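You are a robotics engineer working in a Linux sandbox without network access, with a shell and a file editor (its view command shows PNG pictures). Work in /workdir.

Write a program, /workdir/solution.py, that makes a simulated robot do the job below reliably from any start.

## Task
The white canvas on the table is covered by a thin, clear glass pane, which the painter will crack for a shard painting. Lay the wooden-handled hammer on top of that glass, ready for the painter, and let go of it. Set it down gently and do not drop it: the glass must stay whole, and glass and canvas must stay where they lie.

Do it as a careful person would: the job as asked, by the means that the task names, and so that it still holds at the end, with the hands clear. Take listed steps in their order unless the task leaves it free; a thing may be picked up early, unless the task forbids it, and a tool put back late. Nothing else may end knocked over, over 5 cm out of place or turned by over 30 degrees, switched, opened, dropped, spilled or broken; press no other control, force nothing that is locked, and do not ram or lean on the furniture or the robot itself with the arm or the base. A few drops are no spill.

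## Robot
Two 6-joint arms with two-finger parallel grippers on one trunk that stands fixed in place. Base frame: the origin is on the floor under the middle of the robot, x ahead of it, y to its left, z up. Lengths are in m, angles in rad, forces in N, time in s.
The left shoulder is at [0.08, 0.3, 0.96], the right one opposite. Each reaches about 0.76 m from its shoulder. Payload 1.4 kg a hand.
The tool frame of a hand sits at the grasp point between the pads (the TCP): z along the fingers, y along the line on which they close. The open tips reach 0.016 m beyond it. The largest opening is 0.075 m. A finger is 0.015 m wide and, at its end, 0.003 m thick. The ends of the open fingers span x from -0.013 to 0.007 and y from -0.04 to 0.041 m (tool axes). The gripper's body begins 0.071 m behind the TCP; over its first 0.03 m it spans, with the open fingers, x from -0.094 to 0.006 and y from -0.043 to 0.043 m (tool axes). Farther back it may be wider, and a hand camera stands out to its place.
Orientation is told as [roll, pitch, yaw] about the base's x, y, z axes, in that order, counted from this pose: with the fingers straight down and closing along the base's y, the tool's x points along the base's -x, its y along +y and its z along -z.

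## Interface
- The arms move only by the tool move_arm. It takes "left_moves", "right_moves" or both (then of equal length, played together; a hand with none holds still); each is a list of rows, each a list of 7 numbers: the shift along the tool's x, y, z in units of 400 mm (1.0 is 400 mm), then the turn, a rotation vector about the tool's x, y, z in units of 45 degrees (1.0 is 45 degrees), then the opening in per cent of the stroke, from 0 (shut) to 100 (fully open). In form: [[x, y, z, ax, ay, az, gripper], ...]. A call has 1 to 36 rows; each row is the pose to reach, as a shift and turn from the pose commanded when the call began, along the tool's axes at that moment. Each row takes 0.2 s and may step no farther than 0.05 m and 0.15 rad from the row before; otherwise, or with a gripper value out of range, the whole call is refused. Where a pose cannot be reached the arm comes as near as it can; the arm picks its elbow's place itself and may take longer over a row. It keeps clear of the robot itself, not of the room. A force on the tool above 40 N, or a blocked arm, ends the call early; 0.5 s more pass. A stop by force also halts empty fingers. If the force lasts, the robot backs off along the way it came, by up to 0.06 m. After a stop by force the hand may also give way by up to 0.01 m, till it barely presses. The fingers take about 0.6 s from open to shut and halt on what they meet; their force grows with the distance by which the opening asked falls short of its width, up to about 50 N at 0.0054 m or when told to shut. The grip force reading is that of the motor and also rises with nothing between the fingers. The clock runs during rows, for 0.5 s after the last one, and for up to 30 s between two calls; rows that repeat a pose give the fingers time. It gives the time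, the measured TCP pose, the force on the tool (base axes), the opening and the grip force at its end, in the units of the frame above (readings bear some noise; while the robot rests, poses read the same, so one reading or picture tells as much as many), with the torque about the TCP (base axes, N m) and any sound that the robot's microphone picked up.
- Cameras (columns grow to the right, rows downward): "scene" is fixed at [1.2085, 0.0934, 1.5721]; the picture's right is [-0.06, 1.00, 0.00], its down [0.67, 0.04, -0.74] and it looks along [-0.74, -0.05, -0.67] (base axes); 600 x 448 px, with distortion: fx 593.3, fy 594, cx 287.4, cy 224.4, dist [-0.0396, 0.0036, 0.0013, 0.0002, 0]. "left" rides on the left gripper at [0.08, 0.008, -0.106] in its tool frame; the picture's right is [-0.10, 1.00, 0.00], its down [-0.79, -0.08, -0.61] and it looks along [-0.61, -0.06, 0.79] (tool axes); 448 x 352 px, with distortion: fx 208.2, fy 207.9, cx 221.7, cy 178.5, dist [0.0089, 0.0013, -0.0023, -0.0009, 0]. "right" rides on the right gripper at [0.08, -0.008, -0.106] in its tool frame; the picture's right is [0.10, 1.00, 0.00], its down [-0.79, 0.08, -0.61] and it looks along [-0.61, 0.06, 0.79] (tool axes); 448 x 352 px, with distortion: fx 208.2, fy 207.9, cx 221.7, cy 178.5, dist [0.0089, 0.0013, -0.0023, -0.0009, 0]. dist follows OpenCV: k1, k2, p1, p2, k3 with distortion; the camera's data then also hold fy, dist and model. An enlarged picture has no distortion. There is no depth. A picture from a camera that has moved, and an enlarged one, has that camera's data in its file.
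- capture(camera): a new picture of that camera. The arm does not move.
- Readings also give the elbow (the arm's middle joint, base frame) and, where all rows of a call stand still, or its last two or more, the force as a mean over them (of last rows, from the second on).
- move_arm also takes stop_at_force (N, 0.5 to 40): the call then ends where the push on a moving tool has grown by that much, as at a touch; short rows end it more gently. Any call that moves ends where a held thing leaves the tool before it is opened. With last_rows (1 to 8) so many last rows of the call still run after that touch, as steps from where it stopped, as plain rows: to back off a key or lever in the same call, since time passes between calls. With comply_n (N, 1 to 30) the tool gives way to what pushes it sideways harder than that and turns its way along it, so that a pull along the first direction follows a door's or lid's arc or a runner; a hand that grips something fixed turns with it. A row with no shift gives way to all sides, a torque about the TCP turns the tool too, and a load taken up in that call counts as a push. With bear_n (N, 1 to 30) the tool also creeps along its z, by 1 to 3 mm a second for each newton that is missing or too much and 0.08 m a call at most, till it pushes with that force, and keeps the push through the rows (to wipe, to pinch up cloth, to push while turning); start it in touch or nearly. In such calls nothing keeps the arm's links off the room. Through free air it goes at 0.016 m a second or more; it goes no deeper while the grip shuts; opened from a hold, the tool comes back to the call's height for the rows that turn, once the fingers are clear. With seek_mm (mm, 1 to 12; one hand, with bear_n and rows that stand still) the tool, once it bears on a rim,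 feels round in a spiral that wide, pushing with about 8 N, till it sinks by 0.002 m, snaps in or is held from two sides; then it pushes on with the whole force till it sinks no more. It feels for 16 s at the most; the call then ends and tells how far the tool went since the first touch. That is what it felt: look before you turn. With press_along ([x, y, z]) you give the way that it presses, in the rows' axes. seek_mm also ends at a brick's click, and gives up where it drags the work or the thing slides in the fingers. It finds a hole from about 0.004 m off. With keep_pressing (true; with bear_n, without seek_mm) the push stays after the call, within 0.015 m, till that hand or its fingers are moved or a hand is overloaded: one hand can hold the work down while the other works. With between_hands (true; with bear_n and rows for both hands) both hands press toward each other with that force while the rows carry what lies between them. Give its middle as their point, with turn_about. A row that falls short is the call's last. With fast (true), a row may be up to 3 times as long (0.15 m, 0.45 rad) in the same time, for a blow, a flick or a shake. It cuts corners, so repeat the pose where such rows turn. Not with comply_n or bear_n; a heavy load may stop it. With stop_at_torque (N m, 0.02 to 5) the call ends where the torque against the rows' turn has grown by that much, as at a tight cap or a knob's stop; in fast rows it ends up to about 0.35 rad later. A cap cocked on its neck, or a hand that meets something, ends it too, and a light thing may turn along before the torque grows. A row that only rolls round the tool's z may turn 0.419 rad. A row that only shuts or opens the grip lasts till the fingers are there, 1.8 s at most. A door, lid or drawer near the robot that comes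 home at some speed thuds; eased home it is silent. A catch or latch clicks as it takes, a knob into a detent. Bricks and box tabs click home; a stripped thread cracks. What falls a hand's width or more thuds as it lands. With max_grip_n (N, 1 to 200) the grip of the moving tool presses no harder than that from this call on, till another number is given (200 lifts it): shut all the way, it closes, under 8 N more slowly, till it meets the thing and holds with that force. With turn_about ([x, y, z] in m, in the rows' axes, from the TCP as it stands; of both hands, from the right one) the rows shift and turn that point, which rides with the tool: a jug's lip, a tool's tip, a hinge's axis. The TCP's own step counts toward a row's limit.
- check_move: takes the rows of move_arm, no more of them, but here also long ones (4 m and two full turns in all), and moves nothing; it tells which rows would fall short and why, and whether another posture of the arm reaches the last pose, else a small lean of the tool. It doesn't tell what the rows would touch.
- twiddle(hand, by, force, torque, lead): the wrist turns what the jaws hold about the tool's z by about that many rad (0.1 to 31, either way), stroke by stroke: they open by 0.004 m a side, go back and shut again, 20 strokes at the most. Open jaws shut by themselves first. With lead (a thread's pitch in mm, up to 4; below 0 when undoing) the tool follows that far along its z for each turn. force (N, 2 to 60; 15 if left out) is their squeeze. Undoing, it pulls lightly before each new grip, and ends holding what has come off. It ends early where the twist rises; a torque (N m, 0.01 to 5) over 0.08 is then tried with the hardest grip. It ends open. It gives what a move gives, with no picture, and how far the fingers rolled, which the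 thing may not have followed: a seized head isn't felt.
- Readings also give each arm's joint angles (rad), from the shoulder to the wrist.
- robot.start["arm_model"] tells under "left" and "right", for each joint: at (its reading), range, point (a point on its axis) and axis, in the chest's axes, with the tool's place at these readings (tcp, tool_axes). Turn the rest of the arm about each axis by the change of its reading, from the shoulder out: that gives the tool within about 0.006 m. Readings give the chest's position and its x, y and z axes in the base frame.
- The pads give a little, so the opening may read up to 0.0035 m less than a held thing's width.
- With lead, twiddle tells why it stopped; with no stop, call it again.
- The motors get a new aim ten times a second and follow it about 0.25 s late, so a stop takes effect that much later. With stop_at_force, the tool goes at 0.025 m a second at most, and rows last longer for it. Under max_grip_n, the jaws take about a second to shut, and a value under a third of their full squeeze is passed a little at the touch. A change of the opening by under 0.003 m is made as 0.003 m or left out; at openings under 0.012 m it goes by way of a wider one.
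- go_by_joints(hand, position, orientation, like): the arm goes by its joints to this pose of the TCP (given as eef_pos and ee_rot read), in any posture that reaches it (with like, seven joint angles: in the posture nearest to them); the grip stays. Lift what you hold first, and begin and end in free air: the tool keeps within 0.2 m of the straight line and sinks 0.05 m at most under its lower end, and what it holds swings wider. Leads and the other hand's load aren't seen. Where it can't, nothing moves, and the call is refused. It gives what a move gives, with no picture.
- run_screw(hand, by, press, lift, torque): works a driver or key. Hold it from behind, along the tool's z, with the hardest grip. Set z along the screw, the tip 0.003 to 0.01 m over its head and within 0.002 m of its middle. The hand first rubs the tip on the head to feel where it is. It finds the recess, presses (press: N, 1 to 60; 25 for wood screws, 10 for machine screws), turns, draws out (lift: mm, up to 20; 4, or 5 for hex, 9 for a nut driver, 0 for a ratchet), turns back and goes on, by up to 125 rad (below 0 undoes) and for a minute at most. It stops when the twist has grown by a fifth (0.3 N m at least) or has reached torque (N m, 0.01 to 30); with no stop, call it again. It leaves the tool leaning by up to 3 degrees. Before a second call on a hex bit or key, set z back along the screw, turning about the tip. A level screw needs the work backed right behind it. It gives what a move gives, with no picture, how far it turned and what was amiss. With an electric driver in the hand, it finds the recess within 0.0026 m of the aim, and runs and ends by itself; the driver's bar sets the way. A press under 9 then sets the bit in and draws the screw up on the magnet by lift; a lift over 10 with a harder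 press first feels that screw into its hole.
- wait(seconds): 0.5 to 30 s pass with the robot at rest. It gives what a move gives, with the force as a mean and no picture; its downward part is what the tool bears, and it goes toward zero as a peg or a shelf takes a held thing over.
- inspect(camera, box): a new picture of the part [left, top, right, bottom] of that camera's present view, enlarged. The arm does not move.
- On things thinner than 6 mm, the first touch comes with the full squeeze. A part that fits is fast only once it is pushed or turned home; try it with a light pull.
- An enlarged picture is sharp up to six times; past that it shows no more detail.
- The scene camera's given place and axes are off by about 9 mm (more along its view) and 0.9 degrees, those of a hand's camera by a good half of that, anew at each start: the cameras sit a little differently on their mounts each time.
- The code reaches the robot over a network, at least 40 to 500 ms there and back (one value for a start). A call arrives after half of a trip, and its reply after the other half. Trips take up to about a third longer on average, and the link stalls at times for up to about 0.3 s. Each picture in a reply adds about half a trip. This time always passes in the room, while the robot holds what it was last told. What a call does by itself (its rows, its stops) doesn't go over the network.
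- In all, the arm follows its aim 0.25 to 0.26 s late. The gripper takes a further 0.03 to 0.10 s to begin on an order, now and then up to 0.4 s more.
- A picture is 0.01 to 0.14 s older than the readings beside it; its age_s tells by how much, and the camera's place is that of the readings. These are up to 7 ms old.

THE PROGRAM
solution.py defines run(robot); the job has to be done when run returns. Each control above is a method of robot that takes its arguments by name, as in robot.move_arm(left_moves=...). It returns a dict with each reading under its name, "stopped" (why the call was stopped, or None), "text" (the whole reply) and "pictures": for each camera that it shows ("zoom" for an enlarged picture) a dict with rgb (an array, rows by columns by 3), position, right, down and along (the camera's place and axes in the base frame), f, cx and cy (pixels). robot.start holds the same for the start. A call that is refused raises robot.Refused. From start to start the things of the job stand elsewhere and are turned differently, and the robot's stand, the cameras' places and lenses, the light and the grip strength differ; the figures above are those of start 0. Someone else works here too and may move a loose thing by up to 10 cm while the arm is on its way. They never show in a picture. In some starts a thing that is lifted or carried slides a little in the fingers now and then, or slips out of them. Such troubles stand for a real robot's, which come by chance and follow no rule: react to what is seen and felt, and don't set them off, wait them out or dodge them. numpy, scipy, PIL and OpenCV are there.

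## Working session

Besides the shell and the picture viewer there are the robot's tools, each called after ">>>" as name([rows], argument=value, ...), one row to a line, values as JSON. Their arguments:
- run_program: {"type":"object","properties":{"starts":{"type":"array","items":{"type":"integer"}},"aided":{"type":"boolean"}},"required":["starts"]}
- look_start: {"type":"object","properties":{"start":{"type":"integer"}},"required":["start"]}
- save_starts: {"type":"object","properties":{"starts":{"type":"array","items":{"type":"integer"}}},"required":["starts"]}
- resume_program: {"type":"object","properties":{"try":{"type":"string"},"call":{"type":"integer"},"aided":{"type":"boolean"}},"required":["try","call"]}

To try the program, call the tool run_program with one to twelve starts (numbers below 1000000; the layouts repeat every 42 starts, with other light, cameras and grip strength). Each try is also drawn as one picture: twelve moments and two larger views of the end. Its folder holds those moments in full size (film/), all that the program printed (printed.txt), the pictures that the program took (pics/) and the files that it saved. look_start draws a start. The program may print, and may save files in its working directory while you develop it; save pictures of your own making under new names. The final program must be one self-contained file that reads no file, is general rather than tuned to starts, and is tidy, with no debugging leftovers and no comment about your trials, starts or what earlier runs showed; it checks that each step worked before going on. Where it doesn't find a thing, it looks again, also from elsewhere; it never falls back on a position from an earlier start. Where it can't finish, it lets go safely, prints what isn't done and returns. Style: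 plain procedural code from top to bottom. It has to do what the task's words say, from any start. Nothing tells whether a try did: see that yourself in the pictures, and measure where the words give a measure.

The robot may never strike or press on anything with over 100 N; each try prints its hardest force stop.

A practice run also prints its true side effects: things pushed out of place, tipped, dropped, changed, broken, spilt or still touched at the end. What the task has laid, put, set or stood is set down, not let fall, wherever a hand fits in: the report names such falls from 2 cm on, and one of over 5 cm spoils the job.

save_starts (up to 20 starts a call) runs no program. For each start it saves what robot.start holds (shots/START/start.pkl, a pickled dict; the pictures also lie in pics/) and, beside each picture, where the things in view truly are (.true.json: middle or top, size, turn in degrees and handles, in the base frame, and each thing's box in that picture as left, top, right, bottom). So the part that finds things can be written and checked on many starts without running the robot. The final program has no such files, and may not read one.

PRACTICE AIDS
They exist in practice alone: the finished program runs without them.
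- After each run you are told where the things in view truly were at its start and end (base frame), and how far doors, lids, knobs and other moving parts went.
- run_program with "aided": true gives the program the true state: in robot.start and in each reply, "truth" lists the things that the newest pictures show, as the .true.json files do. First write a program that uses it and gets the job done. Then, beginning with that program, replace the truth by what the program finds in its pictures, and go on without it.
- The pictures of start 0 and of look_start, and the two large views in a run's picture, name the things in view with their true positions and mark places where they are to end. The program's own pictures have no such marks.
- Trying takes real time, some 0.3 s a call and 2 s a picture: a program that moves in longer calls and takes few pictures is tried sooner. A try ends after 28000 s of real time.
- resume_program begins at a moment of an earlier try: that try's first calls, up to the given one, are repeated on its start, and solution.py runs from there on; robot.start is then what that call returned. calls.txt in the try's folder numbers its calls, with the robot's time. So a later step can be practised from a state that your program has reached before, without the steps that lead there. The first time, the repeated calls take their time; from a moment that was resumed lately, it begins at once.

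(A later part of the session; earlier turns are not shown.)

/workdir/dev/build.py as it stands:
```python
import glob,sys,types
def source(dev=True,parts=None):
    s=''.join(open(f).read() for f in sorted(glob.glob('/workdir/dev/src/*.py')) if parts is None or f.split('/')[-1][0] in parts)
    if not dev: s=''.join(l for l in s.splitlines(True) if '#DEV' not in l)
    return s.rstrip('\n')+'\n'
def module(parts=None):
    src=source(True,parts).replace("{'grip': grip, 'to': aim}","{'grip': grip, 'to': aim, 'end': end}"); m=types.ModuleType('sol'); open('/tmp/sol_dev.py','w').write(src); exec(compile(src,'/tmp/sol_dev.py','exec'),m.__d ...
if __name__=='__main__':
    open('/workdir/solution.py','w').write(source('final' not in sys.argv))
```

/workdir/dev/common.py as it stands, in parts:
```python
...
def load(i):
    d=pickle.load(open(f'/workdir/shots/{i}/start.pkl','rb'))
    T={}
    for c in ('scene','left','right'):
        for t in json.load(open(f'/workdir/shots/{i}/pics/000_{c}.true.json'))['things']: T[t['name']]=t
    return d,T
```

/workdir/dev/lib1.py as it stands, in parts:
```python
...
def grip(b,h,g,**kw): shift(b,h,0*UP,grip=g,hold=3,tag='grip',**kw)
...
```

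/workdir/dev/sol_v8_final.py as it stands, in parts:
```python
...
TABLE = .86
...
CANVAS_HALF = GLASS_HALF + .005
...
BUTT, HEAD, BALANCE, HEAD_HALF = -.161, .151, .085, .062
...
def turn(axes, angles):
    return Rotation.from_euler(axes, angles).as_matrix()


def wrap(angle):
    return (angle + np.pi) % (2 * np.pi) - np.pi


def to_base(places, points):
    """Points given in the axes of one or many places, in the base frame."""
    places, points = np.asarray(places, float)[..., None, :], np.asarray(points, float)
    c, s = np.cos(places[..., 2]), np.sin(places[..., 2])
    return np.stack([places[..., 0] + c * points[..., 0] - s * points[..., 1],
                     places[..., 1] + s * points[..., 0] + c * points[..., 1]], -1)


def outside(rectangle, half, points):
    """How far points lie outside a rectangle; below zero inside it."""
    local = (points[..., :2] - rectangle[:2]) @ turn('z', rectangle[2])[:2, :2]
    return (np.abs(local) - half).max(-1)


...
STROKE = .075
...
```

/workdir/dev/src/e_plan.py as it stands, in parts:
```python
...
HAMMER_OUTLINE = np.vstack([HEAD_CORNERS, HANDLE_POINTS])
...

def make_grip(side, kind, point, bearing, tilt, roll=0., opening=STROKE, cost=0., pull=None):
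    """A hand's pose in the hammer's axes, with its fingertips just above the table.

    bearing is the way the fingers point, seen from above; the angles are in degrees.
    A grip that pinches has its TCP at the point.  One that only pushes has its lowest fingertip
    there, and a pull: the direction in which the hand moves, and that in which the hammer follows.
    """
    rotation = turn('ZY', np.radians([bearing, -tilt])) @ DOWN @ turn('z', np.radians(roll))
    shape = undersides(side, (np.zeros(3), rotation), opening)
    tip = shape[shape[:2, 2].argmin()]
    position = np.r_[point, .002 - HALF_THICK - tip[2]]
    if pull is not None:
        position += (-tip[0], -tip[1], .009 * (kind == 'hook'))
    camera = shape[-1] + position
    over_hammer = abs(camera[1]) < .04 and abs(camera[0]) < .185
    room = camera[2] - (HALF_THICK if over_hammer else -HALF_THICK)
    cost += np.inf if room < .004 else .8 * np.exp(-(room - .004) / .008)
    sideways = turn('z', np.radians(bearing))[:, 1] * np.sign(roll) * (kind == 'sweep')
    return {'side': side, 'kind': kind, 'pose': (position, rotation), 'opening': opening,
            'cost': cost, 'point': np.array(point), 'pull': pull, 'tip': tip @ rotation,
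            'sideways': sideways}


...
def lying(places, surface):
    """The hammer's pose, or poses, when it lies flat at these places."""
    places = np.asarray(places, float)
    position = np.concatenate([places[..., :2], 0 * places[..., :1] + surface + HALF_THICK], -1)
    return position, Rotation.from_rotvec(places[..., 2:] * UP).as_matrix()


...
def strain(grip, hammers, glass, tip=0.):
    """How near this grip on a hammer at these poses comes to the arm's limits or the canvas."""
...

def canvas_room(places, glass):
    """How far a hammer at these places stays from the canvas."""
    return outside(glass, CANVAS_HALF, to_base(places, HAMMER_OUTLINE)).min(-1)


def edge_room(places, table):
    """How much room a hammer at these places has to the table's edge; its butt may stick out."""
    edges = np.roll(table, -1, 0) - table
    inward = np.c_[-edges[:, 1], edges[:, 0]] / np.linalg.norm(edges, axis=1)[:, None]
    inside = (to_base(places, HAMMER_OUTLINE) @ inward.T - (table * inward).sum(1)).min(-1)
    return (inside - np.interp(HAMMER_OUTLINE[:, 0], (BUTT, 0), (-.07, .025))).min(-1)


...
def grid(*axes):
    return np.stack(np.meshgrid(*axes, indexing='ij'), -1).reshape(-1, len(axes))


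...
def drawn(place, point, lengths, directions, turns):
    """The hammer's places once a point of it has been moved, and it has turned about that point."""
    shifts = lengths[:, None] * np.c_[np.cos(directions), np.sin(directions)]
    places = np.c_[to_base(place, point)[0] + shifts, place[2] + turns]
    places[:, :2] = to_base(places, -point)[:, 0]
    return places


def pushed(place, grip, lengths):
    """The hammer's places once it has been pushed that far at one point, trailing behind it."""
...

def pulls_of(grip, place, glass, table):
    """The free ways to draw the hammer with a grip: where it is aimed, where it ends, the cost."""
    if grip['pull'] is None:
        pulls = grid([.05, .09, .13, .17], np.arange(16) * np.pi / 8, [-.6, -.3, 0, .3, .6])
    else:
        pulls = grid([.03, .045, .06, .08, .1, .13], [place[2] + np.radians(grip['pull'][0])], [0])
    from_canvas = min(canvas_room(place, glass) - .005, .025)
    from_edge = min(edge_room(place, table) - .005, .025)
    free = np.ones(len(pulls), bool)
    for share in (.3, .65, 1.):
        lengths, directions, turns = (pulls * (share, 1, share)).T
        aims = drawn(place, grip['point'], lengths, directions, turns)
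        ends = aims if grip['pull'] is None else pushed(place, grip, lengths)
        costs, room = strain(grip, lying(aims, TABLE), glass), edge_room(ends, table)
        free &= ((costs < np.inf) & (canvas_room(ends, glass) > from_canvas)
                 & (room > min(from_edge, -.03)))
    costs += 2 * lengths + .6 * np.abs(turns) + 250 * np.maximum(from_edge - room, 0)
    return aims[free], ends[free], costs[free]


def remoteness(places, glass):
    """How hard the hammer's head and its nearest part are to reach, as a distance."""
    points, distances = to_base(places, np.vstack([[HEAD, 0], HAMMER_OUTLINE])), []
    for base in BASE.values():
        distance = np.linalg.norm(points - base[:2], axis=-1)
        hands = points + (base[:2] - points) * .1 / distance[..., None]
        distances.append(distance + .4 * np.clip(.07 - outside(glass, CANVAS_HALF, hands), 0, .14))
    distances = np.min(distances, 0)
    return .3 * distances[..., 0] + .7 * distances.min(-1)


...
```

View /workdir/runs/046_start438/film.png

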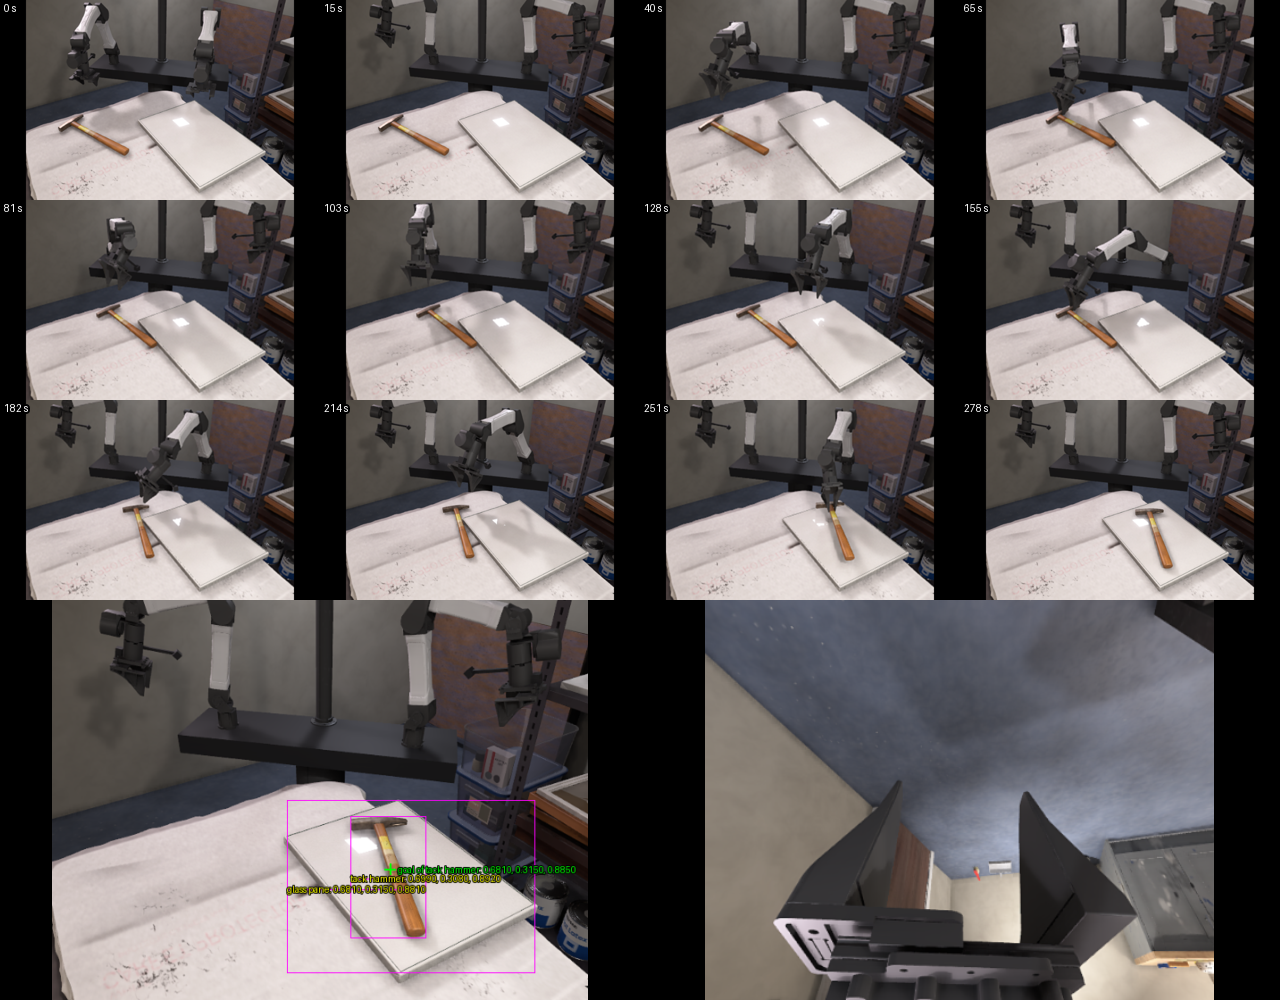

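```bash
cd /workdir/runs/046_start438; ls . pics film | head -90; head -c 3000 calls.txt
```

```text
.:
calls.txt
film
film.png
pics
printed.txt
solution.py

film:
00_0s.png
01_15s.png
02_40s.png
03_65s.png
04_81s.png
05_103s.png
06_128s.png
07_155s.png
08_182s.png
09_214s.png
10_251s.png
11_278s.png

pics:
000_left.json
000_left.png
000_right.json
000_right.png
000_scene.json
000_scene.png
010_scene.json
010_scene.png
014_right.json
014_right.png
015_scene.json
015_scene.png
021_right.json
021_right.png
063_scene.json
063_scene.png
067_right.json
067_right.png
068_scene.json
068_scene.png
077_left.json
077_left.png
083_left.json
083_left.png
129_scene.json
129_scene.png
133_left.json
133_left.png
134_scene.json
134_scene.png
138_left.json
138_left.png
181_scene.json
181_scene.png
1 1.7 s move_arm
2 5.5 s move_arm
3 6.7 s move_arm
4 7.7 s go_by_joints
5 9.5 s move_arm
6 13.3 s move_arm
7 14.3 s go_by_joints
8 14.6 s capture
9 27.4 s move_arm
10 29.0 s move_arm
11 29.3 s capture
12 33.4 s capture
13 40.0 s move_arm
14 41.5 s move_arm
15 42.6 s move_arm
16 43.6 s move_arm
17 43.9 s capture
18 46.7 s move_arm
19 48.1 s move_arm
20 49.1 s move_arm
21 50.1 s move_arm
22 51.1 s move_arm
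23 52.1 s move_arm
24 53.1 s move_arm
25 54.1 s move_arm
26 55.2 s move_arm
27 57.0 s move_arm
28 58.3 s move_arm
29 59.3 s move_arm
30 60.3 s move_arm
31 61.8 s move_arm
32 63.2 s move_arm
33 64.6 s move_arm
34 66.0 s move_arm
35 67.4 s move_arm
36 68.6 s move_arm
37 69.6 s move_arm
38 70.6 s move_arm
39 71.6 s move_arm
40 72.6 s move_arm
41 73.6 s move_arm
42 74.6 s move_arm
43 75.6 s move_arm
44 77.4 s move_arm
45 79.4 s move_arm
46 80.8 s move_arm
47 82.2 s move_arm
48 87.0 s move_arm
49 88.8 s move_arm
50 89.8 s go_by_joints
51 90.1 s capture
52 102.6 s move_arm
53 104.2 s move_arm
54 104.5 s capture
55 109.3 s capture
56 119.6 s move_arm
57 121.2 s move_arm
58 122.4 s move_arm
59 123.4 s go_by_joints
60 128.2 s move_arm
61 130.8 s move_arm
62 131.1 s capture
63 137.5 s move_arm
64 138.9 s move_arm
65 139.9 s move_arm
66 140.9 s move_arm
67 141.2 s capture
68 144.3 s move_arm
69 145.7 s move_arm
70 146.7 s move_arm
71 147.7 s move_arm
72 148.7 s move_arm
73 149.7 s move_arm
74 150.7 s move_arm
75 151.7 s move_arm
76 152.8 s move_arm
77 154.6 s move_arm
78 155.8 s move_arm
79 157.0 s move_arm
80 158.2 s move_arm
81 159.2 s move_arm
82 160.8 s move_arm
83 162.3 s move_arm
84 163.9 s move_arm
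85 165.5 s move_arm
86 167.0 s move_arm
87 168.0 s move_arm
88 169.0 s move_arm
89 170.0 s move_arm
90 171.0 s move_arm
91 172.0 s move_arm
92 173.0 s move_arm
93 174.0 s move_arm
94 175.0 s move_arm
95 176.0 s move_arm
96 177.0 s move_arm
97 178.8 s move_arm
98 180.8 s move_arm
99 182.2 s move_arm
100 183.6 s move_arm
101 188.4 s move_arm
102 190.6 s move_arm
103 191.8 s move_arm
104 192.8 s move_arm
105 193.8 s move_arm
106 194.8 s go_by_joints
107 195.1 s capture
108 206.8 s move_arm
109 208.6 s move_arm
110 208.9 s capture
111 214.1 s capture
112 222.7 s move_arm
113 224.2 s move_arm
114 225.2 s move_arm
115 225.4 s capture
116 229.1 s move_arm
117 230.3 s move_arm
118 231.3 s move_arm
119 232.3 s move_arm
120 233.5 s move_arm
121 234.5 s move_arm
122 235.5 s move_arm
123 236.5 s move_arm
124 238.3 s move_arm
125 240.3 s move_arm
126 241.5 s move_arm
127 242.9 s move_arm
128 244.3 s move_arm
129 245.7 s move_arm
130 247.1 s move_arm
131 248.5 s move_arm
132 249.9 s move_arm
133 251.3 s move_arm
134 252.3 s move_arm
135 253.8 s move_arm
136 254.8 s move_arm
137 255.8 s move_arm
138 256.8 s move_arm
139 257.8 s move_arm
140 258.8 s move_arm
141 259.8 s move_arm
142 260.8 s move_arm
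143 261.8 s move_arm
144 262.8 s move_arm
145 263.8 s move_arm
146 265.6 s move_arm
147 267.6 s move_arm
148 268.8 s move_arm
149 273.6 s move_arm
150 274.8 s move_arm
151 275
```

```bash
cd /workdir; cat dev/common.py; cat runs/046_start438/pics/010_scene.json | head -c 900; echo; python3 - <<'E'
import sys,json,cv2,numpy as np
sys.path.insert(0,'dev'); import build
S=build.module('abcde'); np.set_printoptions(precision=3,suppress=True)
d='runs/046_start438/pics/'
ims=[]
for n in ('010','015','063','068','129','134','181'):
    im=cv2.imread(d+n+'_scene.png'); ims.append(im)
a=ims[0].astype(int)
tiles=[]
for k in (0,2,4,6):
    t=cv2.resize(ims[k][200:440,60:600],None,fx=1.3,fy=1.3,interpolation=cv2.INTER_CUBIC); tiles.append(t)
df=[cv2.resize(np.clip(128+3*(ims[b].astype(int)-ims[a_].astype(int)),0,255).astype(np.uint8)[200:440,60:600],None,fx=1.3,fy=1.3) for a_,b in ((0,2),(2,4),(4,6))]
df=[np.zeros_like(df[0])]+df
cv2.imwrite('pics/g438.png',np.vstack([np.hstack(p) for p in zip(tiles,df)]))
E
```

```text
import pickle,json,numpy as np
np.set_printoptions(precision=3,suppress=True,linewidth=200)
def load(i):
    d=pickle.load(open(f'/workdir/shots/{i}/start.pkl','rb'))
    T={}
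    for c in ('scene','left','right'):
        for t in json.load(open(f'/workdir/shots/{i}/pics/000_{c}.true.json'))['things']: T[t['name']]=t
    return d,T
{"position": [1.4172, 0.3349, 1.4783], "right": [-0.2401, 0.9708, 0.0], "down": [0.5045, 0.1248, -0.8544], "along": [-0.8294, -0.2051, -0.5197], "f": 535.8, "cx": 287.4, "cy": 224.4, "fy": 536.5, "dist": [-0.0396, 0.0036, 0.0013, 0.0002, 0], "model": "radial", "age_s": 0.057}
```

View /workdir/pics/g438.png

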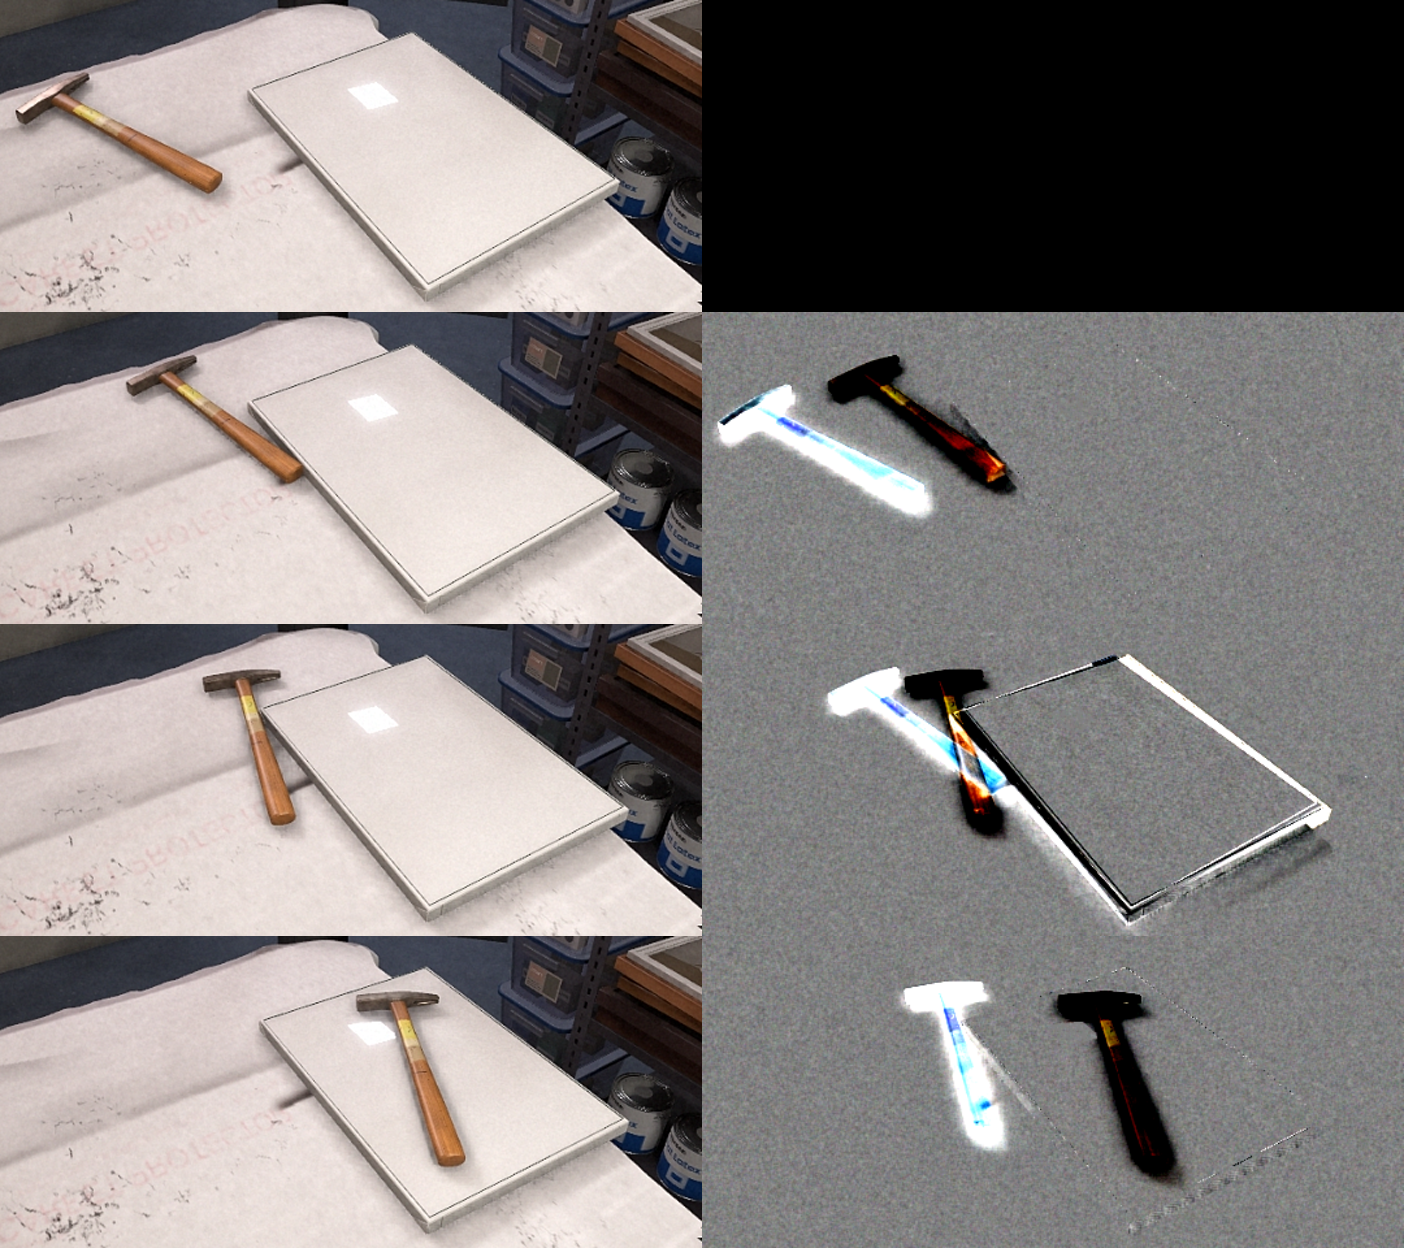

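```bash
cd /workdir; cat > dev/t_room.py <<'E'
"""planned vs true room to the canvas after each move on the table; glass shift per run"""
import sys,glob,re,pickle,numpy as np
sys.path.insert(0,'/workdir/dev'); import build
S=build.module('abcde'); np.set_printoptions(precision=3,suppress=True,linewidth=200)
dense=np.vstack([[(x,s*np.interp(x,(-.11,.03),(.0146,.0108))) for x in np.arange(-.161,.141,.004) for s in(-1,1)],[(.15+e*.008,y) for y in np.arange(-.062,.0621,.004) for e in(-1,1)]])
def room(place,glass):
    p=S.to_base(place,dense); l=np.abs((p-glass[:2])@S.turn('z',glass[2])[:2,:2])-S.CANVAS_HALF
    d=np.linalg.norm(np.maximum(l,0),axis=1)+np.minimum(l.max(1),0); return d.min(),dense[d.argmin(),0]
rows=[]
for run in sys.argv[1:]:
  for d in sorted(glob.glob(f'/workdir/runs/{run}_start*')):
    try: F=pickle.load(open(d+'/fits.pkl','rb'))
    except Exception: continue
    F=[f for f in F if 'glass pane' in f['truth'] and 'tack hammer' in f['truth']]
    if not F: continue
    G=lambda f:np.r_[f['truth']['glass pane']['centre'][:2],np.radians(f['truth']['glass pane']['yaw'])]
    H=lambda f:np.r_[f['truth']['tack hammer']['centre'][:2],np.radians(f['truth']['tack hammer']['yaw']-90)]
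    g0,g1=G(F[0]),G(F[-1]); sh=np.linalg.norm(g1[:2]-g0[:2])
    name=d.split('/')[-1]
    if sh>.0015: print('SHIFT',name,round(sh*1e3,1),np.degrees(g1[2]-g0[2]).round(1))
    L=open(d+'/log.txt').read().split('\n'); plans=[(i,l) for i,l in enumerate(L) if 'PLAN' in l and '->T' in l]
    for i,l in plans:
        t=float(l.split()[0]); m=re.search(r'(\w):(\w+)\(([-\d.]+),([-\d.]+).*->T\(([-\d.]+),([-\d.]+),([-\d.]+)\)',l)
        nxt=next((k for k in range(i+1,len(L)) if 'PLAN' in L[k]),len(L))
        if any('FAILED' in x for x in L[i:nxt]): continue
        after=[f for f in F if f['kind']=='scene' and f['t']>t+1]; before=[f for f in F if f['t']<=t+.05]
        if not after or not before: continue
        aim=np.array([float(m[5]),float(m[6]),np.radians(float(m[7]))]); h=H(after[0]); g=G(after[0])
        rp,rt,r0=room(aim,g),room(h,g),room(H(before[-1]),g)
        rows.append((name,m[1],m[2],float(m[3]),r0[0],rp[0],rt[0],rt[1],np.degrees(S.wrap(h[2]-aim[2])),np.degrees(S.wrap(aim[2]-H(before[-1])[2])),np.linalg.norm(S.to_base(h,[float(m[3]),float(m[4])])-S.to_base(aim,[float(m[3]),float(m[4])]))))
print(len(rows))
for r in sorted(rows,key=lambda r:r[6])[:28]: print('%s %s %s x%.2f before %.3f plan %.3f true %.3f at %.2f dyaw %.0f turn %.0f dpos %.3f'%r)
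for k in ('drag','carry'):
    a=np.array([r[8:] for r in rows if r[2]==k]); print(k,len(a),'dyaw pct',np.percentile(np.abs(a[:,0]),[50,90,100]),'dpos',np.percentile(a[:,2],[50,90,100]))
E
python3 dev/t_room.py 028 030 031 032 033 034 035 043 044
```

```text
SHIFT 028_start86 4.1 1.0
195
033_start318 r drag x0.15 before 0.066 plan 0.010 true -0.003 at -0.04 dyaw 8 turn -2 dpos 0.012
032_start44 r drag x0.15 before 0.160 plan 0.058 true -0.003 at -0.10 dyaw 16 turn 0 dpos 0.013
043_start1125 r sweep x0.16 before 0.025 plan 0.012 true 0.002 at -0.04 dyaw 0 turn -5 dpos 0.030
032_start2 r sweep x0.12 before 0.015 plan 0.000 true 0.003 at 0.16 dyaw -7 turn -3 dpos 0.008
028_start86 r sweep x0.12 before 0.008 plan -0.006 true 0.003 at 0.16 dyaw -14 turn -2 dpos 0.004
028_start86 l sweep x0.12 before 0.003 plan -0.016 true 0.004 at 0.16 dyaw -26 turn 0 dpos 0.015
034_start328 r drag x0.15 before 0.070 plan 0.007 true 0.007 at -0.03 dyaw 0 turn -35 dpos 0.000
033_start312 r carry x0.12 before 0.048 plan 0.012 true 0.007 at 0.02 dyaw 0 turn -58 dpos 0.011
028_start86 r sweep x0.13 before 0.019 plan 0.005 true 0.008 at 0.16 dyaw -8 turn 2 dpos 0.013
032_start128 r sweep x0.14 before 0.022 plan 0.010 true 0.008 at 0.16 dyaw -4 turn -3 dpos 0.009
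032_start254 r sweep x0.14 before 0.077 plan 0.041 true 0.009 at 0.16 dyaw -19 turn -2 dpos 0.029
032_start212 r sweep x0.13 before 0.023 plan 0.002 true 0.010 at 0.16 dyaw -9 turn 1 dpos 0.020
032_start2 r sweep x0.13 before 0.059 plan -0.015 true 0.015 at 0.16 dyaw -16 turn 1 dpos 0.005
043_start1125 l drag x-0.14 before 0.002 plan 0.031 true 0.018 at 0.01 dyaw 4 turn -39 dpos 0.004
032_start170 r drag x0.15 before 0.044 plan 0.016 true 0.018 at 0.16 dyaw -2 turn 1 dpos 0.003
028_start86 r sweep x0.14 before 0.021 plan 0.014 true 0.019 at 0.16 dyaw -4 turn 1 dpos 0.023
028_start86 r sweep x0.13 before 0.042 plan 0.008 true 0.021 at 0.16 dyaw -9 turn 0 dpos 0.014
032_start128 r sweep x0.14 before 0.031 plan 0.021 true 0.022 at 0.16 dyaw -8 turn 2 dpos 0.016
032_start212 r sweep x0.13 before 0.071 plan 0.011 true 0.023 at 0.16 dyaw -14 turn 0 dpos 0.018
032_start170 r sweep x0.13 before 0.048 plan 0.028 true 0.028 at 0.16 dyaw -8 turn 0 dpos 0.018
043_start1125 r sweep x0.17 before 0.048 plan 0.017 true 0.029 at -0.07 dyaw -2 turn -1 dpos 0.022
031_start76 r sweep x0.16 before 0.075 plan 0.068 true 0.030 at -0.16 dyaw 18 turn -1 dpos 0.046
030_start86 r sweep x0.13 before 0.046 plan 0.024 true 0.031 at 0.16 dyaw -10 turn -1 dpos 0.036
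032_start128 r sweep x0.14 before 0.106 plan -0.010 true 0.031 at 0.16 dyaw -19 turn 1 dpos 0.037
034_start325 r drag x0.02 before 0.114 plan 0.026 true 0.032 at 0.14 dyaw 1 turn -18 dpos 0.014
044_start346 r drag x-0.06 before 0.067 plan 0.036 true 0.032 at 0.16 dyaw 1 turn -1 dpos 0.010
031_start76 r drag x0.15 before 0.062 plan 0.039 true 0.032 at -0.01 dyaw 1 turn -35 dpos 0.006
031_start49 r drag x0.15 before 0.110 plan 0.053 true 0.037 at 0.03 dyaw 0 turn -16 dpos 0.016
drag 52 dyaw pct [ 1.  10.9 32. ] dpos [0.009 0.018 0.037]
carry 13 dyaw pct [1.  2.8 5. ] dpos [0.008 0.014 0.021]
```

```bash
cd /workdir; sed -i "s/m=re.search(r'(\\\\w):(\\\\w+)\\\\(([-\\\\d.]+),([-\\\\d.]+).\*->T/b=int(re.search(r' b(-?\\\\d+)',l)[1]); m=re.search(r'(\\\\w):(\\\\w+)\\\\(([-\\\\d.]+),([-\\\\d.]+).*->T/" dev/t_room.py; python3 - <<'E'
s=open('/workdir/dev/t_room.py').read()
if 'b=int' not in s: s=s.replace("t=float(l.split()[0]); ","t=float(l.split()[0]); b=int(re.search(r' b(-?\\d+)',l)[1]); ")
s=s.replace("rows.append((name","ask.append((m[2],(b+45)%90-45,b,float(m[3]),float(m[4]),round(np.degrees(S.wrap(h[2]-aim[2]))),round(np.degrees(S.wrap(aim[2]-H(before[-1])[2]))),name))\n        rows.append((name").replace("rows=[]","rows=[]; ask=[]")
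s+="\nfor a in sorted(a for a in ask if a[0]=='drag' and (a[1] or abs(a[5])>3)): print(*a)\n"
open('/workdir/dev/t_room.py','w').write(s)
E
python3 dev/t_room.py 028 030 031 032 033 034 035 043 044 | tail -n +33
```

```text
drag -30 -120 0.151 0.052 -32 -2 032_start212
drag -20 -110 0.151 0.052 -21 -3 032_start254
drag -10 -100 0.151 0.042 -9 14 030_start130
drag -10 -100 0.151 0.052 -10 15 044_start340
drag 0 0 -0.14 0.0 4 -39 043_start1125
drag 10 -80 0.151 0.052 11 15 031_start82
drag 10 100 0.151 -0.042 8 -2 033_start318
drag 10 100 0.151 -0.042 12 -36 033_start301
drag 10 100 0.151 -0.042 12 0 033_start313
drag 20 110 0.151 -0.052 16 0 032_start44
```

```bash
cd /workdir; cat dev/t_sim2.py; nproc
```

```text
"""offline: plan chains on displaced layouts with weak pushes.  python3 dev/t_sim2.py N layouts..."""
import sys,time; sys.path.insert(0,'/workdir/dev')
from t_plan import *
cm=S.carrying_moves
for i in map(int,sys.argv[2:]):
    d,T=load(i); p=d['pictures']['scene']; G=T['glass pane']; H=T['tack hammer']; rng=np.random.default_rng(i)
    off=np.array([.016,0,0]); g=np.r_[G['centre'][:2],np.radians(G['yaw'])]; h0=np.r_[H['centre'][:2],np.radians(H['yaw']-90)]+off
    table=S.find_table(p,g)+off[:2]; g=g+off; C=cm(g,table); S.carrying_moves=lambda a,b:C
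    for v in range(int(sys.argv[1])):
        h=h0; t0=time.time()
        while v:
            a=rng.uniform(-np.pi,np.pi); h=h0+np.r_[rng.uniform(.04,.1)*np.array([np.cos(a),np.sin(a)]),rng.uniform(-.15,.15)]
            if S.canvas_room(h,g)>.015 and S.edge_room(h,table)>0: break
        r=S.remoteness(h,g); out=[]; h1=h; ok='LOOP'
        for k in range(10):
            m=S.plan(S.lying(h,S.TABLE),g,table,[])
            if m is None: ok='NONE'; break
            out.append(m['grip']['side'][0]+m['grip']['kind'][0]); e=m.get('end',m['to'])
            h=h+(.7 if m['grip']['kind']=='sweep' else 1)*np.r_[(e-h)[:2],S.wrap((e-h)[2])]
            if m['surface']>.87: ok='ok'; break
        print(i,v,ok,'rem %.3f'%r,' '.join(out),'%ds'%(time.time()-t0),flush=True)
2
```

```bash
cd /workdir; (python3 dev/t_sim2.py 3 $(seq 0 20) > /tmp/old_a.txt 2>&1 &) ; python3 dev/t_sim2.py 3 $(seq 21 41) > /tmp/old_b.txt 2>&1; sleep 5; tail -3 /tmp/old_a.txt /tmp/old_b.txt; cat dev/t_plan.py | head -20
```

```text
import sys,time,pickle; sys.path.insert(0,'/workdir/dev')
from common import *; import build,cv2
S=build.module('abcde'); S.say=(lambda *a:print('     ',*a)) if 'V' in __import__('os').environ else lambda *a:None
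def desc(m):
    g=m['grip']; p,R=g['pose']; z=R[:,2]
    return f"{g['side'][0]}:{g['kind']}({p[0]:.3f},{p[1]:.3f} b{np.degrees(np.arctan2(z[1],z[0])):.0f} t{np.degrees(np.arccos(-z[2])):.0f} sl{np.degrees(np.arcsin(R[2,1])):.0f})->{'G' if m['surface']>.87 else 'T'}({m['to'][0]:.2f},{m['to'][1]:.2f},{np.degrees(S.wrap(m['to'][2])):.0f}){' tip%.2f'%m['tip'] if m['tip'] else ''} c{m['cost']:.1f}"
if __name__=='__main__':
  v=np.array([.3,.45,.9,.6,.4,.7]); P=S.pose_of('left',v); assert np.allclose(S.posture_of('left',P),v)
  for i in map(int,sys.argv[1:]):
    d,T=load(i); p=d['pictures']['scene']; t0=time.time()
    G=T['glass pane']; H=T['tack hammer']; g=np.r_[G['centre'][:2],np.radians(G['yaw'])]; h=np.r_[H['centre'][:2],np.radians(H['yaw']-90)]
    table=S.find_table(p,g); t1=time.time(); out=[]
    for k in range(5):
        m=S.plan(S.lying(h,S.TABLE),g,table,[])
        if m is None: out.append('NONE'); break
        out.append(desc(m)); h=m.get('end',m['to'])
        if m['surface']>.87: out.append(f"margin {np.round(S.glass_margins(h,g),3)}"); break
    print(i,' '.join(out),f'{t1-t0:.1f}s {time.time()-t1:.1f}s',flush=True)tail: option used in invalid context -- 3
```

```bash
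cd /workdir; while pgrep -f t_sim2 >/dev/null; do sleep 3; done; cat /tmp/old_a.txt /tmp/old_b.txt > /tmp/old.txt; wc -l /tmp/old.txt; awk '{print $3}' /tmp/old.txt | sort | uniq -c
python3 - <<'E'
import re
p='/workdir/dev/src/e_plan.py'; s=open(p).read()
old=s[s.index("def make_grip"):s.index("    rotation = turn('ZY', np.radians([bearing, -tilt]))")]
new='''def make_grip(side, kind, point, bearing, tilt, roll=0., opening=STROKE, cost=0., pull=None):
    """A hand's pose in the hammer's axes, with its fingertips just above the table.

    bearing is the way the fingers point, seen from above; the angles are in degrees.
    A grip that pinches has its TCP at the point, and twists the hammer square to the fingers.
    One that only pushes has its lowest fingertip there, and a pull: the direction in which the
    hand moves, and that in which the hammer follows.
    """
'''
s=s.replace(old,new)
s=s.replace("""            'sideways': sideways}""","""            'sideways': sideways, 'twist': np.radians((bearing + 45) % 90 - 45)}""")
old=s[s.index("def canvas_room"):s.index("def edge_room")]
new='''def canvas_room(places, glass):
    """How far a hammer at these places stays from the canvas's sides and from its corners."""
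    corners = to_base(glass, CANVAS_HALF * grid((-1, 1), (-1, 1)))
    corners = to_base(places * (0, 0, -1), corners - places[..., None, :2])
    return np.concatenate([outside(glass, CANVAS_HALF, to_base(places, HAMMER_OUTLINE)),
                           outside((0, 0, 0), (-BUTT, .014), corners),
                           outside((HEAD, 0, 0), (.008, HEAD_HALF), corners)], -1).min(-1)


'''
s=s.replace(old,new)
old=s[s.index("def pulls_of"):s.index("def remoteness")]
new='''def pulls_of(grip, place, glass, table):
    """The free ways to draw the hammer with a grip: where it is aimed, where it ends, the cost.

    A pinched hammer could shove the canvas, so it has to make off from it as it goes.
    """
    pinched = grip['pull'] is None
    if pinched:
        pulls = grid([.05, .09, .13, .17], np.arange(16) * np.pi / 8, [-.6, -.3, 0, .3, .6])
    else:
        pulls = grid([.03, .045, .06, .08, .1, .13], [place[2] + np.radians(grip['pull'][0])], [0])
    from_canvas = canvas_room(place, glass) - .005
    from_edge = min(edge_room(place, table) - .005, .025)
    free, cramped = np.ones(len(pulls), bool), 0.
    for share in np.linspace(0, 1, 7) if pinched else (.3, .65, 1.):
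        lengths, directions, turns = (pulls * (share, 1, share)).T
        aims = drawn(place, grip['point'], lengths, directions, turns)
        if pinched:
            ends = drawn(place, grip['point'], lengths, directions, turns + grip['twist'])
        else:
            ends = pushed(place, grip, lengths)
        costs = strain(grip, lying(aims, TABLE), glass)
        gap, room = canvas_room(ends, glass), edge_room(ends, table)
        free &= ((costs < np.inf) & (room > min(from_edge, -.03))
                 & (gap > np.minimum(from_canvas + .2 * pinched * lengths, .025)))
        cramped += pinched * share * np.exp(-gap / .02)
    costs += cramped + 2 * lengths + .6 * np.abs(turns) + 250 * np.maximum(from_edge - room, 0)
    return aims[free], ends[free], costs[free]


'''
s=s.replace(old,new)
open(p,'w').write(s)
E
(python3 dev/t_sim2.py 3 $(seq 0 20) > /tmp/new_a.txt 2>&1 &) ; python3 dev/t_sim2.py 3 $(seq 21 41) > /tmp/new_b.txt 2>&1; while pgrep -f t_sim2.py >/dev/null; do sleep 3; done; echo done
```

```text
126 /tmp/old.txt
      2 LOOP
      4 NONE
    120 ok
Still running in the background as job /tmp/bash_jobs.1000/f7860a8252fe (pid 12359).
```

```bash
cd /workdir; cat /tmp/new_a.txt /tmp/new_b.txt > /tmp/new.txt; awk '{print $3}' /tmp/new.txt | sort | uniq -c; cat > dev/cmp_sim.py <<'E'
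import sys
R=lambda f:{tuple(l.split()[:2]):l.split()[2:] for l in open(f) if l[0].isdigit()}
a,b=R(sys.argv[1]),R(sys.argv[2])
print('moves',sum(len(v)-4 for v in a.values()),sum(len(v)-4 for v in b.values()),'time',sum(int(v[-1][:-1]) for v in a.values()),sum(int(v[-1][:-1]) for v in b.values()))
for k in a:
    if k in b and (a[k][0]!=b[k][0] or a[k][3:-1]!=b[k][3:-1] or b[k][0]!='ok'): print(*k,'|',*a[k],'|',*b[k])
E
python3 dev/cmp_sim.py /tmp/old.txt /tmp/new.txt
```

```text
      3 LOOP
      3 NONE
    120 ok
moves 318 320 time 716 818
0 0 | ok rem 0.541 rd lc 0s | ok rem 0.541 rd rc lc 1s
2 0 | NONE rem 0.729 rs rs rs rs 97s | LOOP rem 0.729 rs rs rs rs rs rs rs rs rs rs 142s
2 1 | NONE rem 0.786 0s | NONE rem 0.786 0s
2 2 | NONE rem 0.813 0s | NONE rem 0.813 0s
5 0 | ok rem 0.544 rd rd rc 3s | ok rem 0.544 rd rc 1s
5 2 | ok rem 0.558 rd rd rc 2s | ok rem 0.558 rd rc 1s
7 1 | NONE rem 0.801 0s | NONE rem 0.801 0s
8 1 | LOOP rem 0.756 rs rs rs rs rs rs rs rs rs rs 352s | LOOP rem 0.756 rs rs rs rs rs rs rs rs rs rs 334s
13 1 | ok rem 0.612 rs rd rc 1s | ok rem 0.612 rs rc 1s
19 1 | ok rem 0.714 rs rs rs rs rd rc 3s | ok rem 0.714 rs rs rs rs rd rd rc 5s
23 0 | ok rem 0.652 rh rd rc lc 2s | ok rem 0.652 rs rc lc 2s
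23 2 | ok rem 0.629 rd rd lc 2s | ok rem 0.629 rd rc lc 2s
34 1 | ok rem 0.602 rd rc 0s | LOOP rem 0.775 rs rs rs rs rs rs rs rs rs rs 63s
34 2 | LOOP rem 0.775 rs rs rs rs rs rs rs rs rs rs 60s | ok rem 0.625 rd rc 1s
37 0 | ok rem 0.550 rd rd lc 1s | ok rem 0.550 rd rc lc 2s
37 1 | ok rem 0.590 rd rd lc 1s | ok rem 0.590 rd rc lc 1s
40 0 | ok rem 0.734 ls ls ls ls ld lc 4s | ok rem 0.734 ls ls ls ls ld rc lc 4s
40 1 | ok rem 0.713 ls ls ls ls ls ld ld ld lc 94s | ok rem 0.713 ls ls ls ld lc lc 106s
```

```bash
cd /workdir; python3 dev/build.py; cp -r dev/src dev/src_v9
```

```text
(no output)
```

>>> run_program(starts=[438,318,44,328,312,1125,420,425,443,373,376,354], aided=true)

```text
start 438: the program ran to its end; ended at 362 s after 197 calls; force stops 0; side effects: none; picture: runs/047_start438/film.png
truly, at the start (base frame, m): tack hammer middle [0.773, -0.081, 0.87], turned -21.0 degrees; glass pane middle [0.686, 0.304, 0.881], turned 45.0 degrees; white canvas middle [0.686, 0.304, 0.87], turned 45.0 degrees
truly, at the end (base frame, m): tack hammer middle [0.683, 0.298, 0.892], turned -50.0 degrees; glass pane middle [0.686, 0.304, 0.881], turned 45.0 degrees; glitter set box middle [-0.185, 0.6, 0.688], turned 48.0 degrees
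The hammer lies on the glass.

start 318: the program ran to its end; ended at 145 s after 95 calls; force stops 0; side effects: none; picture: runs/047_start318/film.png
truly, at the start (base frame, m): tack hammer middle [0.755, -0.046, 0.87], turned -14.0 degrees; glass pane middle [0.47, 0.145, 0.881], turned 90.0 degrees; white canvas middle [0.47, 0.145, 0.87], turned 90.0 degrees
truly, at the end (base frame, m): tack hammer middle [0.462, 0.143, 0.892], turned 1.0 degrees; glass pane middle [0.47, 0.145, 0.881], turned 90.0 degrees
The hammer lies on the glass.

start 44: the program ran to its end; ended at 469 s after 205 calls; force stops 0; side effects: none; picture: runs/047_start44/film.png
truly, at the start (base frame, m): tack hammer middle [0.9, -0.065, 0.87], turned -65.0 degrees; glass pane middle [0.538, 0.28, 0.881], turned 90.0 degrees; white canvas middle [0.538, 0.28, 0.87], turned 90.0 degrees
truly, at the end (base frame, m): tack hammer middle [0.856, -0.081, 0.87], turned -40.0 degrees; glass pane middle [0.538, 0.28, 0.881], turned 90.0 degrees
Not done: the hammer did not get onto the glass.

start 328: the program ran to its end; ended at 309 s after 197 calls; force stops 0; side effects: none; picture: runs/047_start328/film.png
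truly, at the start (base frame, m): tack hammer middle [0.808, -0.075, 0.87], turned -8.0 degrees; glass pane middle [0.52, 0.047, 0.881], turned 90.0 degrees; white canvas middle [0.52, 0.047, 0.87], turned 90.0 degrees
truly, at the end (base frame, m): tack hammer middle [0.517, 0.044, 0.892], turned -1.0 degrees; glass pane middle [0.52, 0.047, 0.881], turned 90.0 degrees
The hammer lies on the glass.

start 312: the program ran to its end; ended at 230 s after 149 calls; force stops 0; side effects: none; picture: runs/047_start312/film.png
truly, at the start (base frame, m): tack hammer middle [0.773, -0.081, 0.87], turned -21.0 degrees; glass pane middle [0.686, 0.304, 0.881], turned 45.0 degrees; white canvas middle [0.686, 0.304, 0.87], turned 45.0 degrees
truly, at the end (base frame, m): tack hammer middle [0.686, 0.296, 0.892], turned -50.0 degrees; glass pane middle [0.686, 0.304, 0.881], turned 45.0 degrees; glitter set box middle [-0.185, 0.6, 0.688], turned 48.0 degrees
The hammer lies on the glass.

start 1125: the program ran to its end; ended at 456 s after 247 calls; force stops 0; side effects: none; picture: runs/047_start1125/film.png
truly, at the start (base frame, m): tack hammer middle [0.643, -0.169, 0.87], turned 82.0 degrees; glass pane middle [0.622, 0.18, 0.881], turned 90.0 degrees; white canvas middle [0.622, 0.18, 0.87], turned 90.0 degrees
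truly, at the end (base frame, m): tack hammer middle [0.663, 0.18, 0.892], turned -148.0 degrees; glass pane middle [0.622, 0.18, 0.881], turned 90.0 degrees
The hammer lies on the glass.

start 420: the program ran to its end; ended at 277 s after 152 calls; force stops 0; side effects: none; picture: runs/047_start420/film.png
truly, at the start (base frame, m): tack hammer middle [0.621, -0.107, 0.87], turned 112.0 degrees; glass pane middle [0.561, 0.23, 0.881], turned 90.0 degrees; white canvas middle [0.561, 0.23, 0.87], turned 90.0 degrees
truly, at the end (base frame, m): tack hammer middle [0.553, 0.246, 0.892], turned 30.0 degrees; glass pane middle [0.561, 0.23, 0.881], turned 90.0 degrees
The hammer lies on the glass.

start 425: the program ran to its end; ended at 150 s after 91 calls; force stops 0; side effects: none; picture: runs/047_start425/film.png
truly, at the start (base frame, m): tack hammer middle [0.607, -0.311, 0.87], turned 154.0 degrees; glass pane middle [0.47, 0.172, 0.881], turned 90.0 degrees; white canvas middle [0.47, 0.172, 0.87], turned 90.0 degrees
truly, at the end (base frame, m): tack hammer middle [0.493, 0.187, 0.892], turned -28.0 degrees; glass pane middle [0.47, 0.172, 0.881], turned 90.0 degrees
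The hammer lies on the glass.

start 443: the program ran to its end; ended at 492 s after 295 calls; force stops 0; side effects: none; picture: runs/047_start443/film.png
truly, at the start (base frame, m): tack hammer middle [0.822, -0.078, 0.87], turned -50.0 degrees; glass pane middle [0.688, 0.306, 0.881], turned 45.0 degrees; white canvas middle [0.688, 0.306, 0.87], turned 45.0 degrees
truly, at the end (base frame, m): tack hammer middle [0.689, 0.31, 0.892], turned -49.0 degrees; glass pane middle [0.688, 0.306, 0.881], turned 45.0 degrees; glitter set box middle [-0.185, 0.6, 0.688], turned 48.0 degrees
The hammer lies on the glass.

start 373: the program ran to its end; ended at 150 s after 99 calls; force stops 0; side effects: none; picture: runs/047_start373/film.png
truly, at the start (base frame, m): tack hammer middle [0.621, -0.089, 0.87], turned 88.0 degrees; glass pane middle [0.513, 0.23, 0.881], turned 90.0 degrees; white canvas middle [0.513, 0.23, 0.87], turned 90.0 degrees
truly, at the end (base frame, m): tack hammer middle [0.526, 0.237, 0.892], turned 9.0 degrees; glass pane middle [0.514, 0.23, 0.881], turned 90.0 degrees
The hammer lies on the glass.

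start 376: the program ran to its end; ended at 549 s after 334 calls; force stops 0; side effects: none; picture: runs/047_start376/film.png
truly, at the start (base frame, m): tack hammer middle [0.825, -0.04, 0.87], turned -167.0 degrees; glass pane middle [0.42, 0.365, 0.881], turned 90.0 degrees; white canvas middle [0.42, 0.365, 0.87], turned 90.0 degrees
truly, at the end (base frame, m): tack hammer middle [0.437, 0.359, 0.892], turned -179.0 degrees; glass pane middle [0.42, 0.365, 0.881], turned 90.0 degrees; white canvas middle [0.42, 0.365, 0.87], turned 90.0 degrees
The hammer lies on the glass.

start 354: the program ran to its end; ended at 246 s after 140 calls; force stops 0; side effects: none; picture: runs/047_start354/film.png
truly, at the start (base frame, m): tack hammer middle [0.773, -0.081, 0.87], turned -21.0 degrees; glass pane middle [0.686, 0.304, 0.881], turned 45.0 degrees; white canvas middle [0.686, 0.304, 0.87], turned 45.0 degrees
truly, at the end (base frame, m): tack hammer middle [0.691, 0.296, 0.892], turned -50.0 degrees; glass pane middle [0.686, 0.304, 0.881], turned 45.0 degrees; glitter set box middle [-0.185, 0.6, 0.688], turned 48.0 degrees
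The hammer lies on the glass.
```

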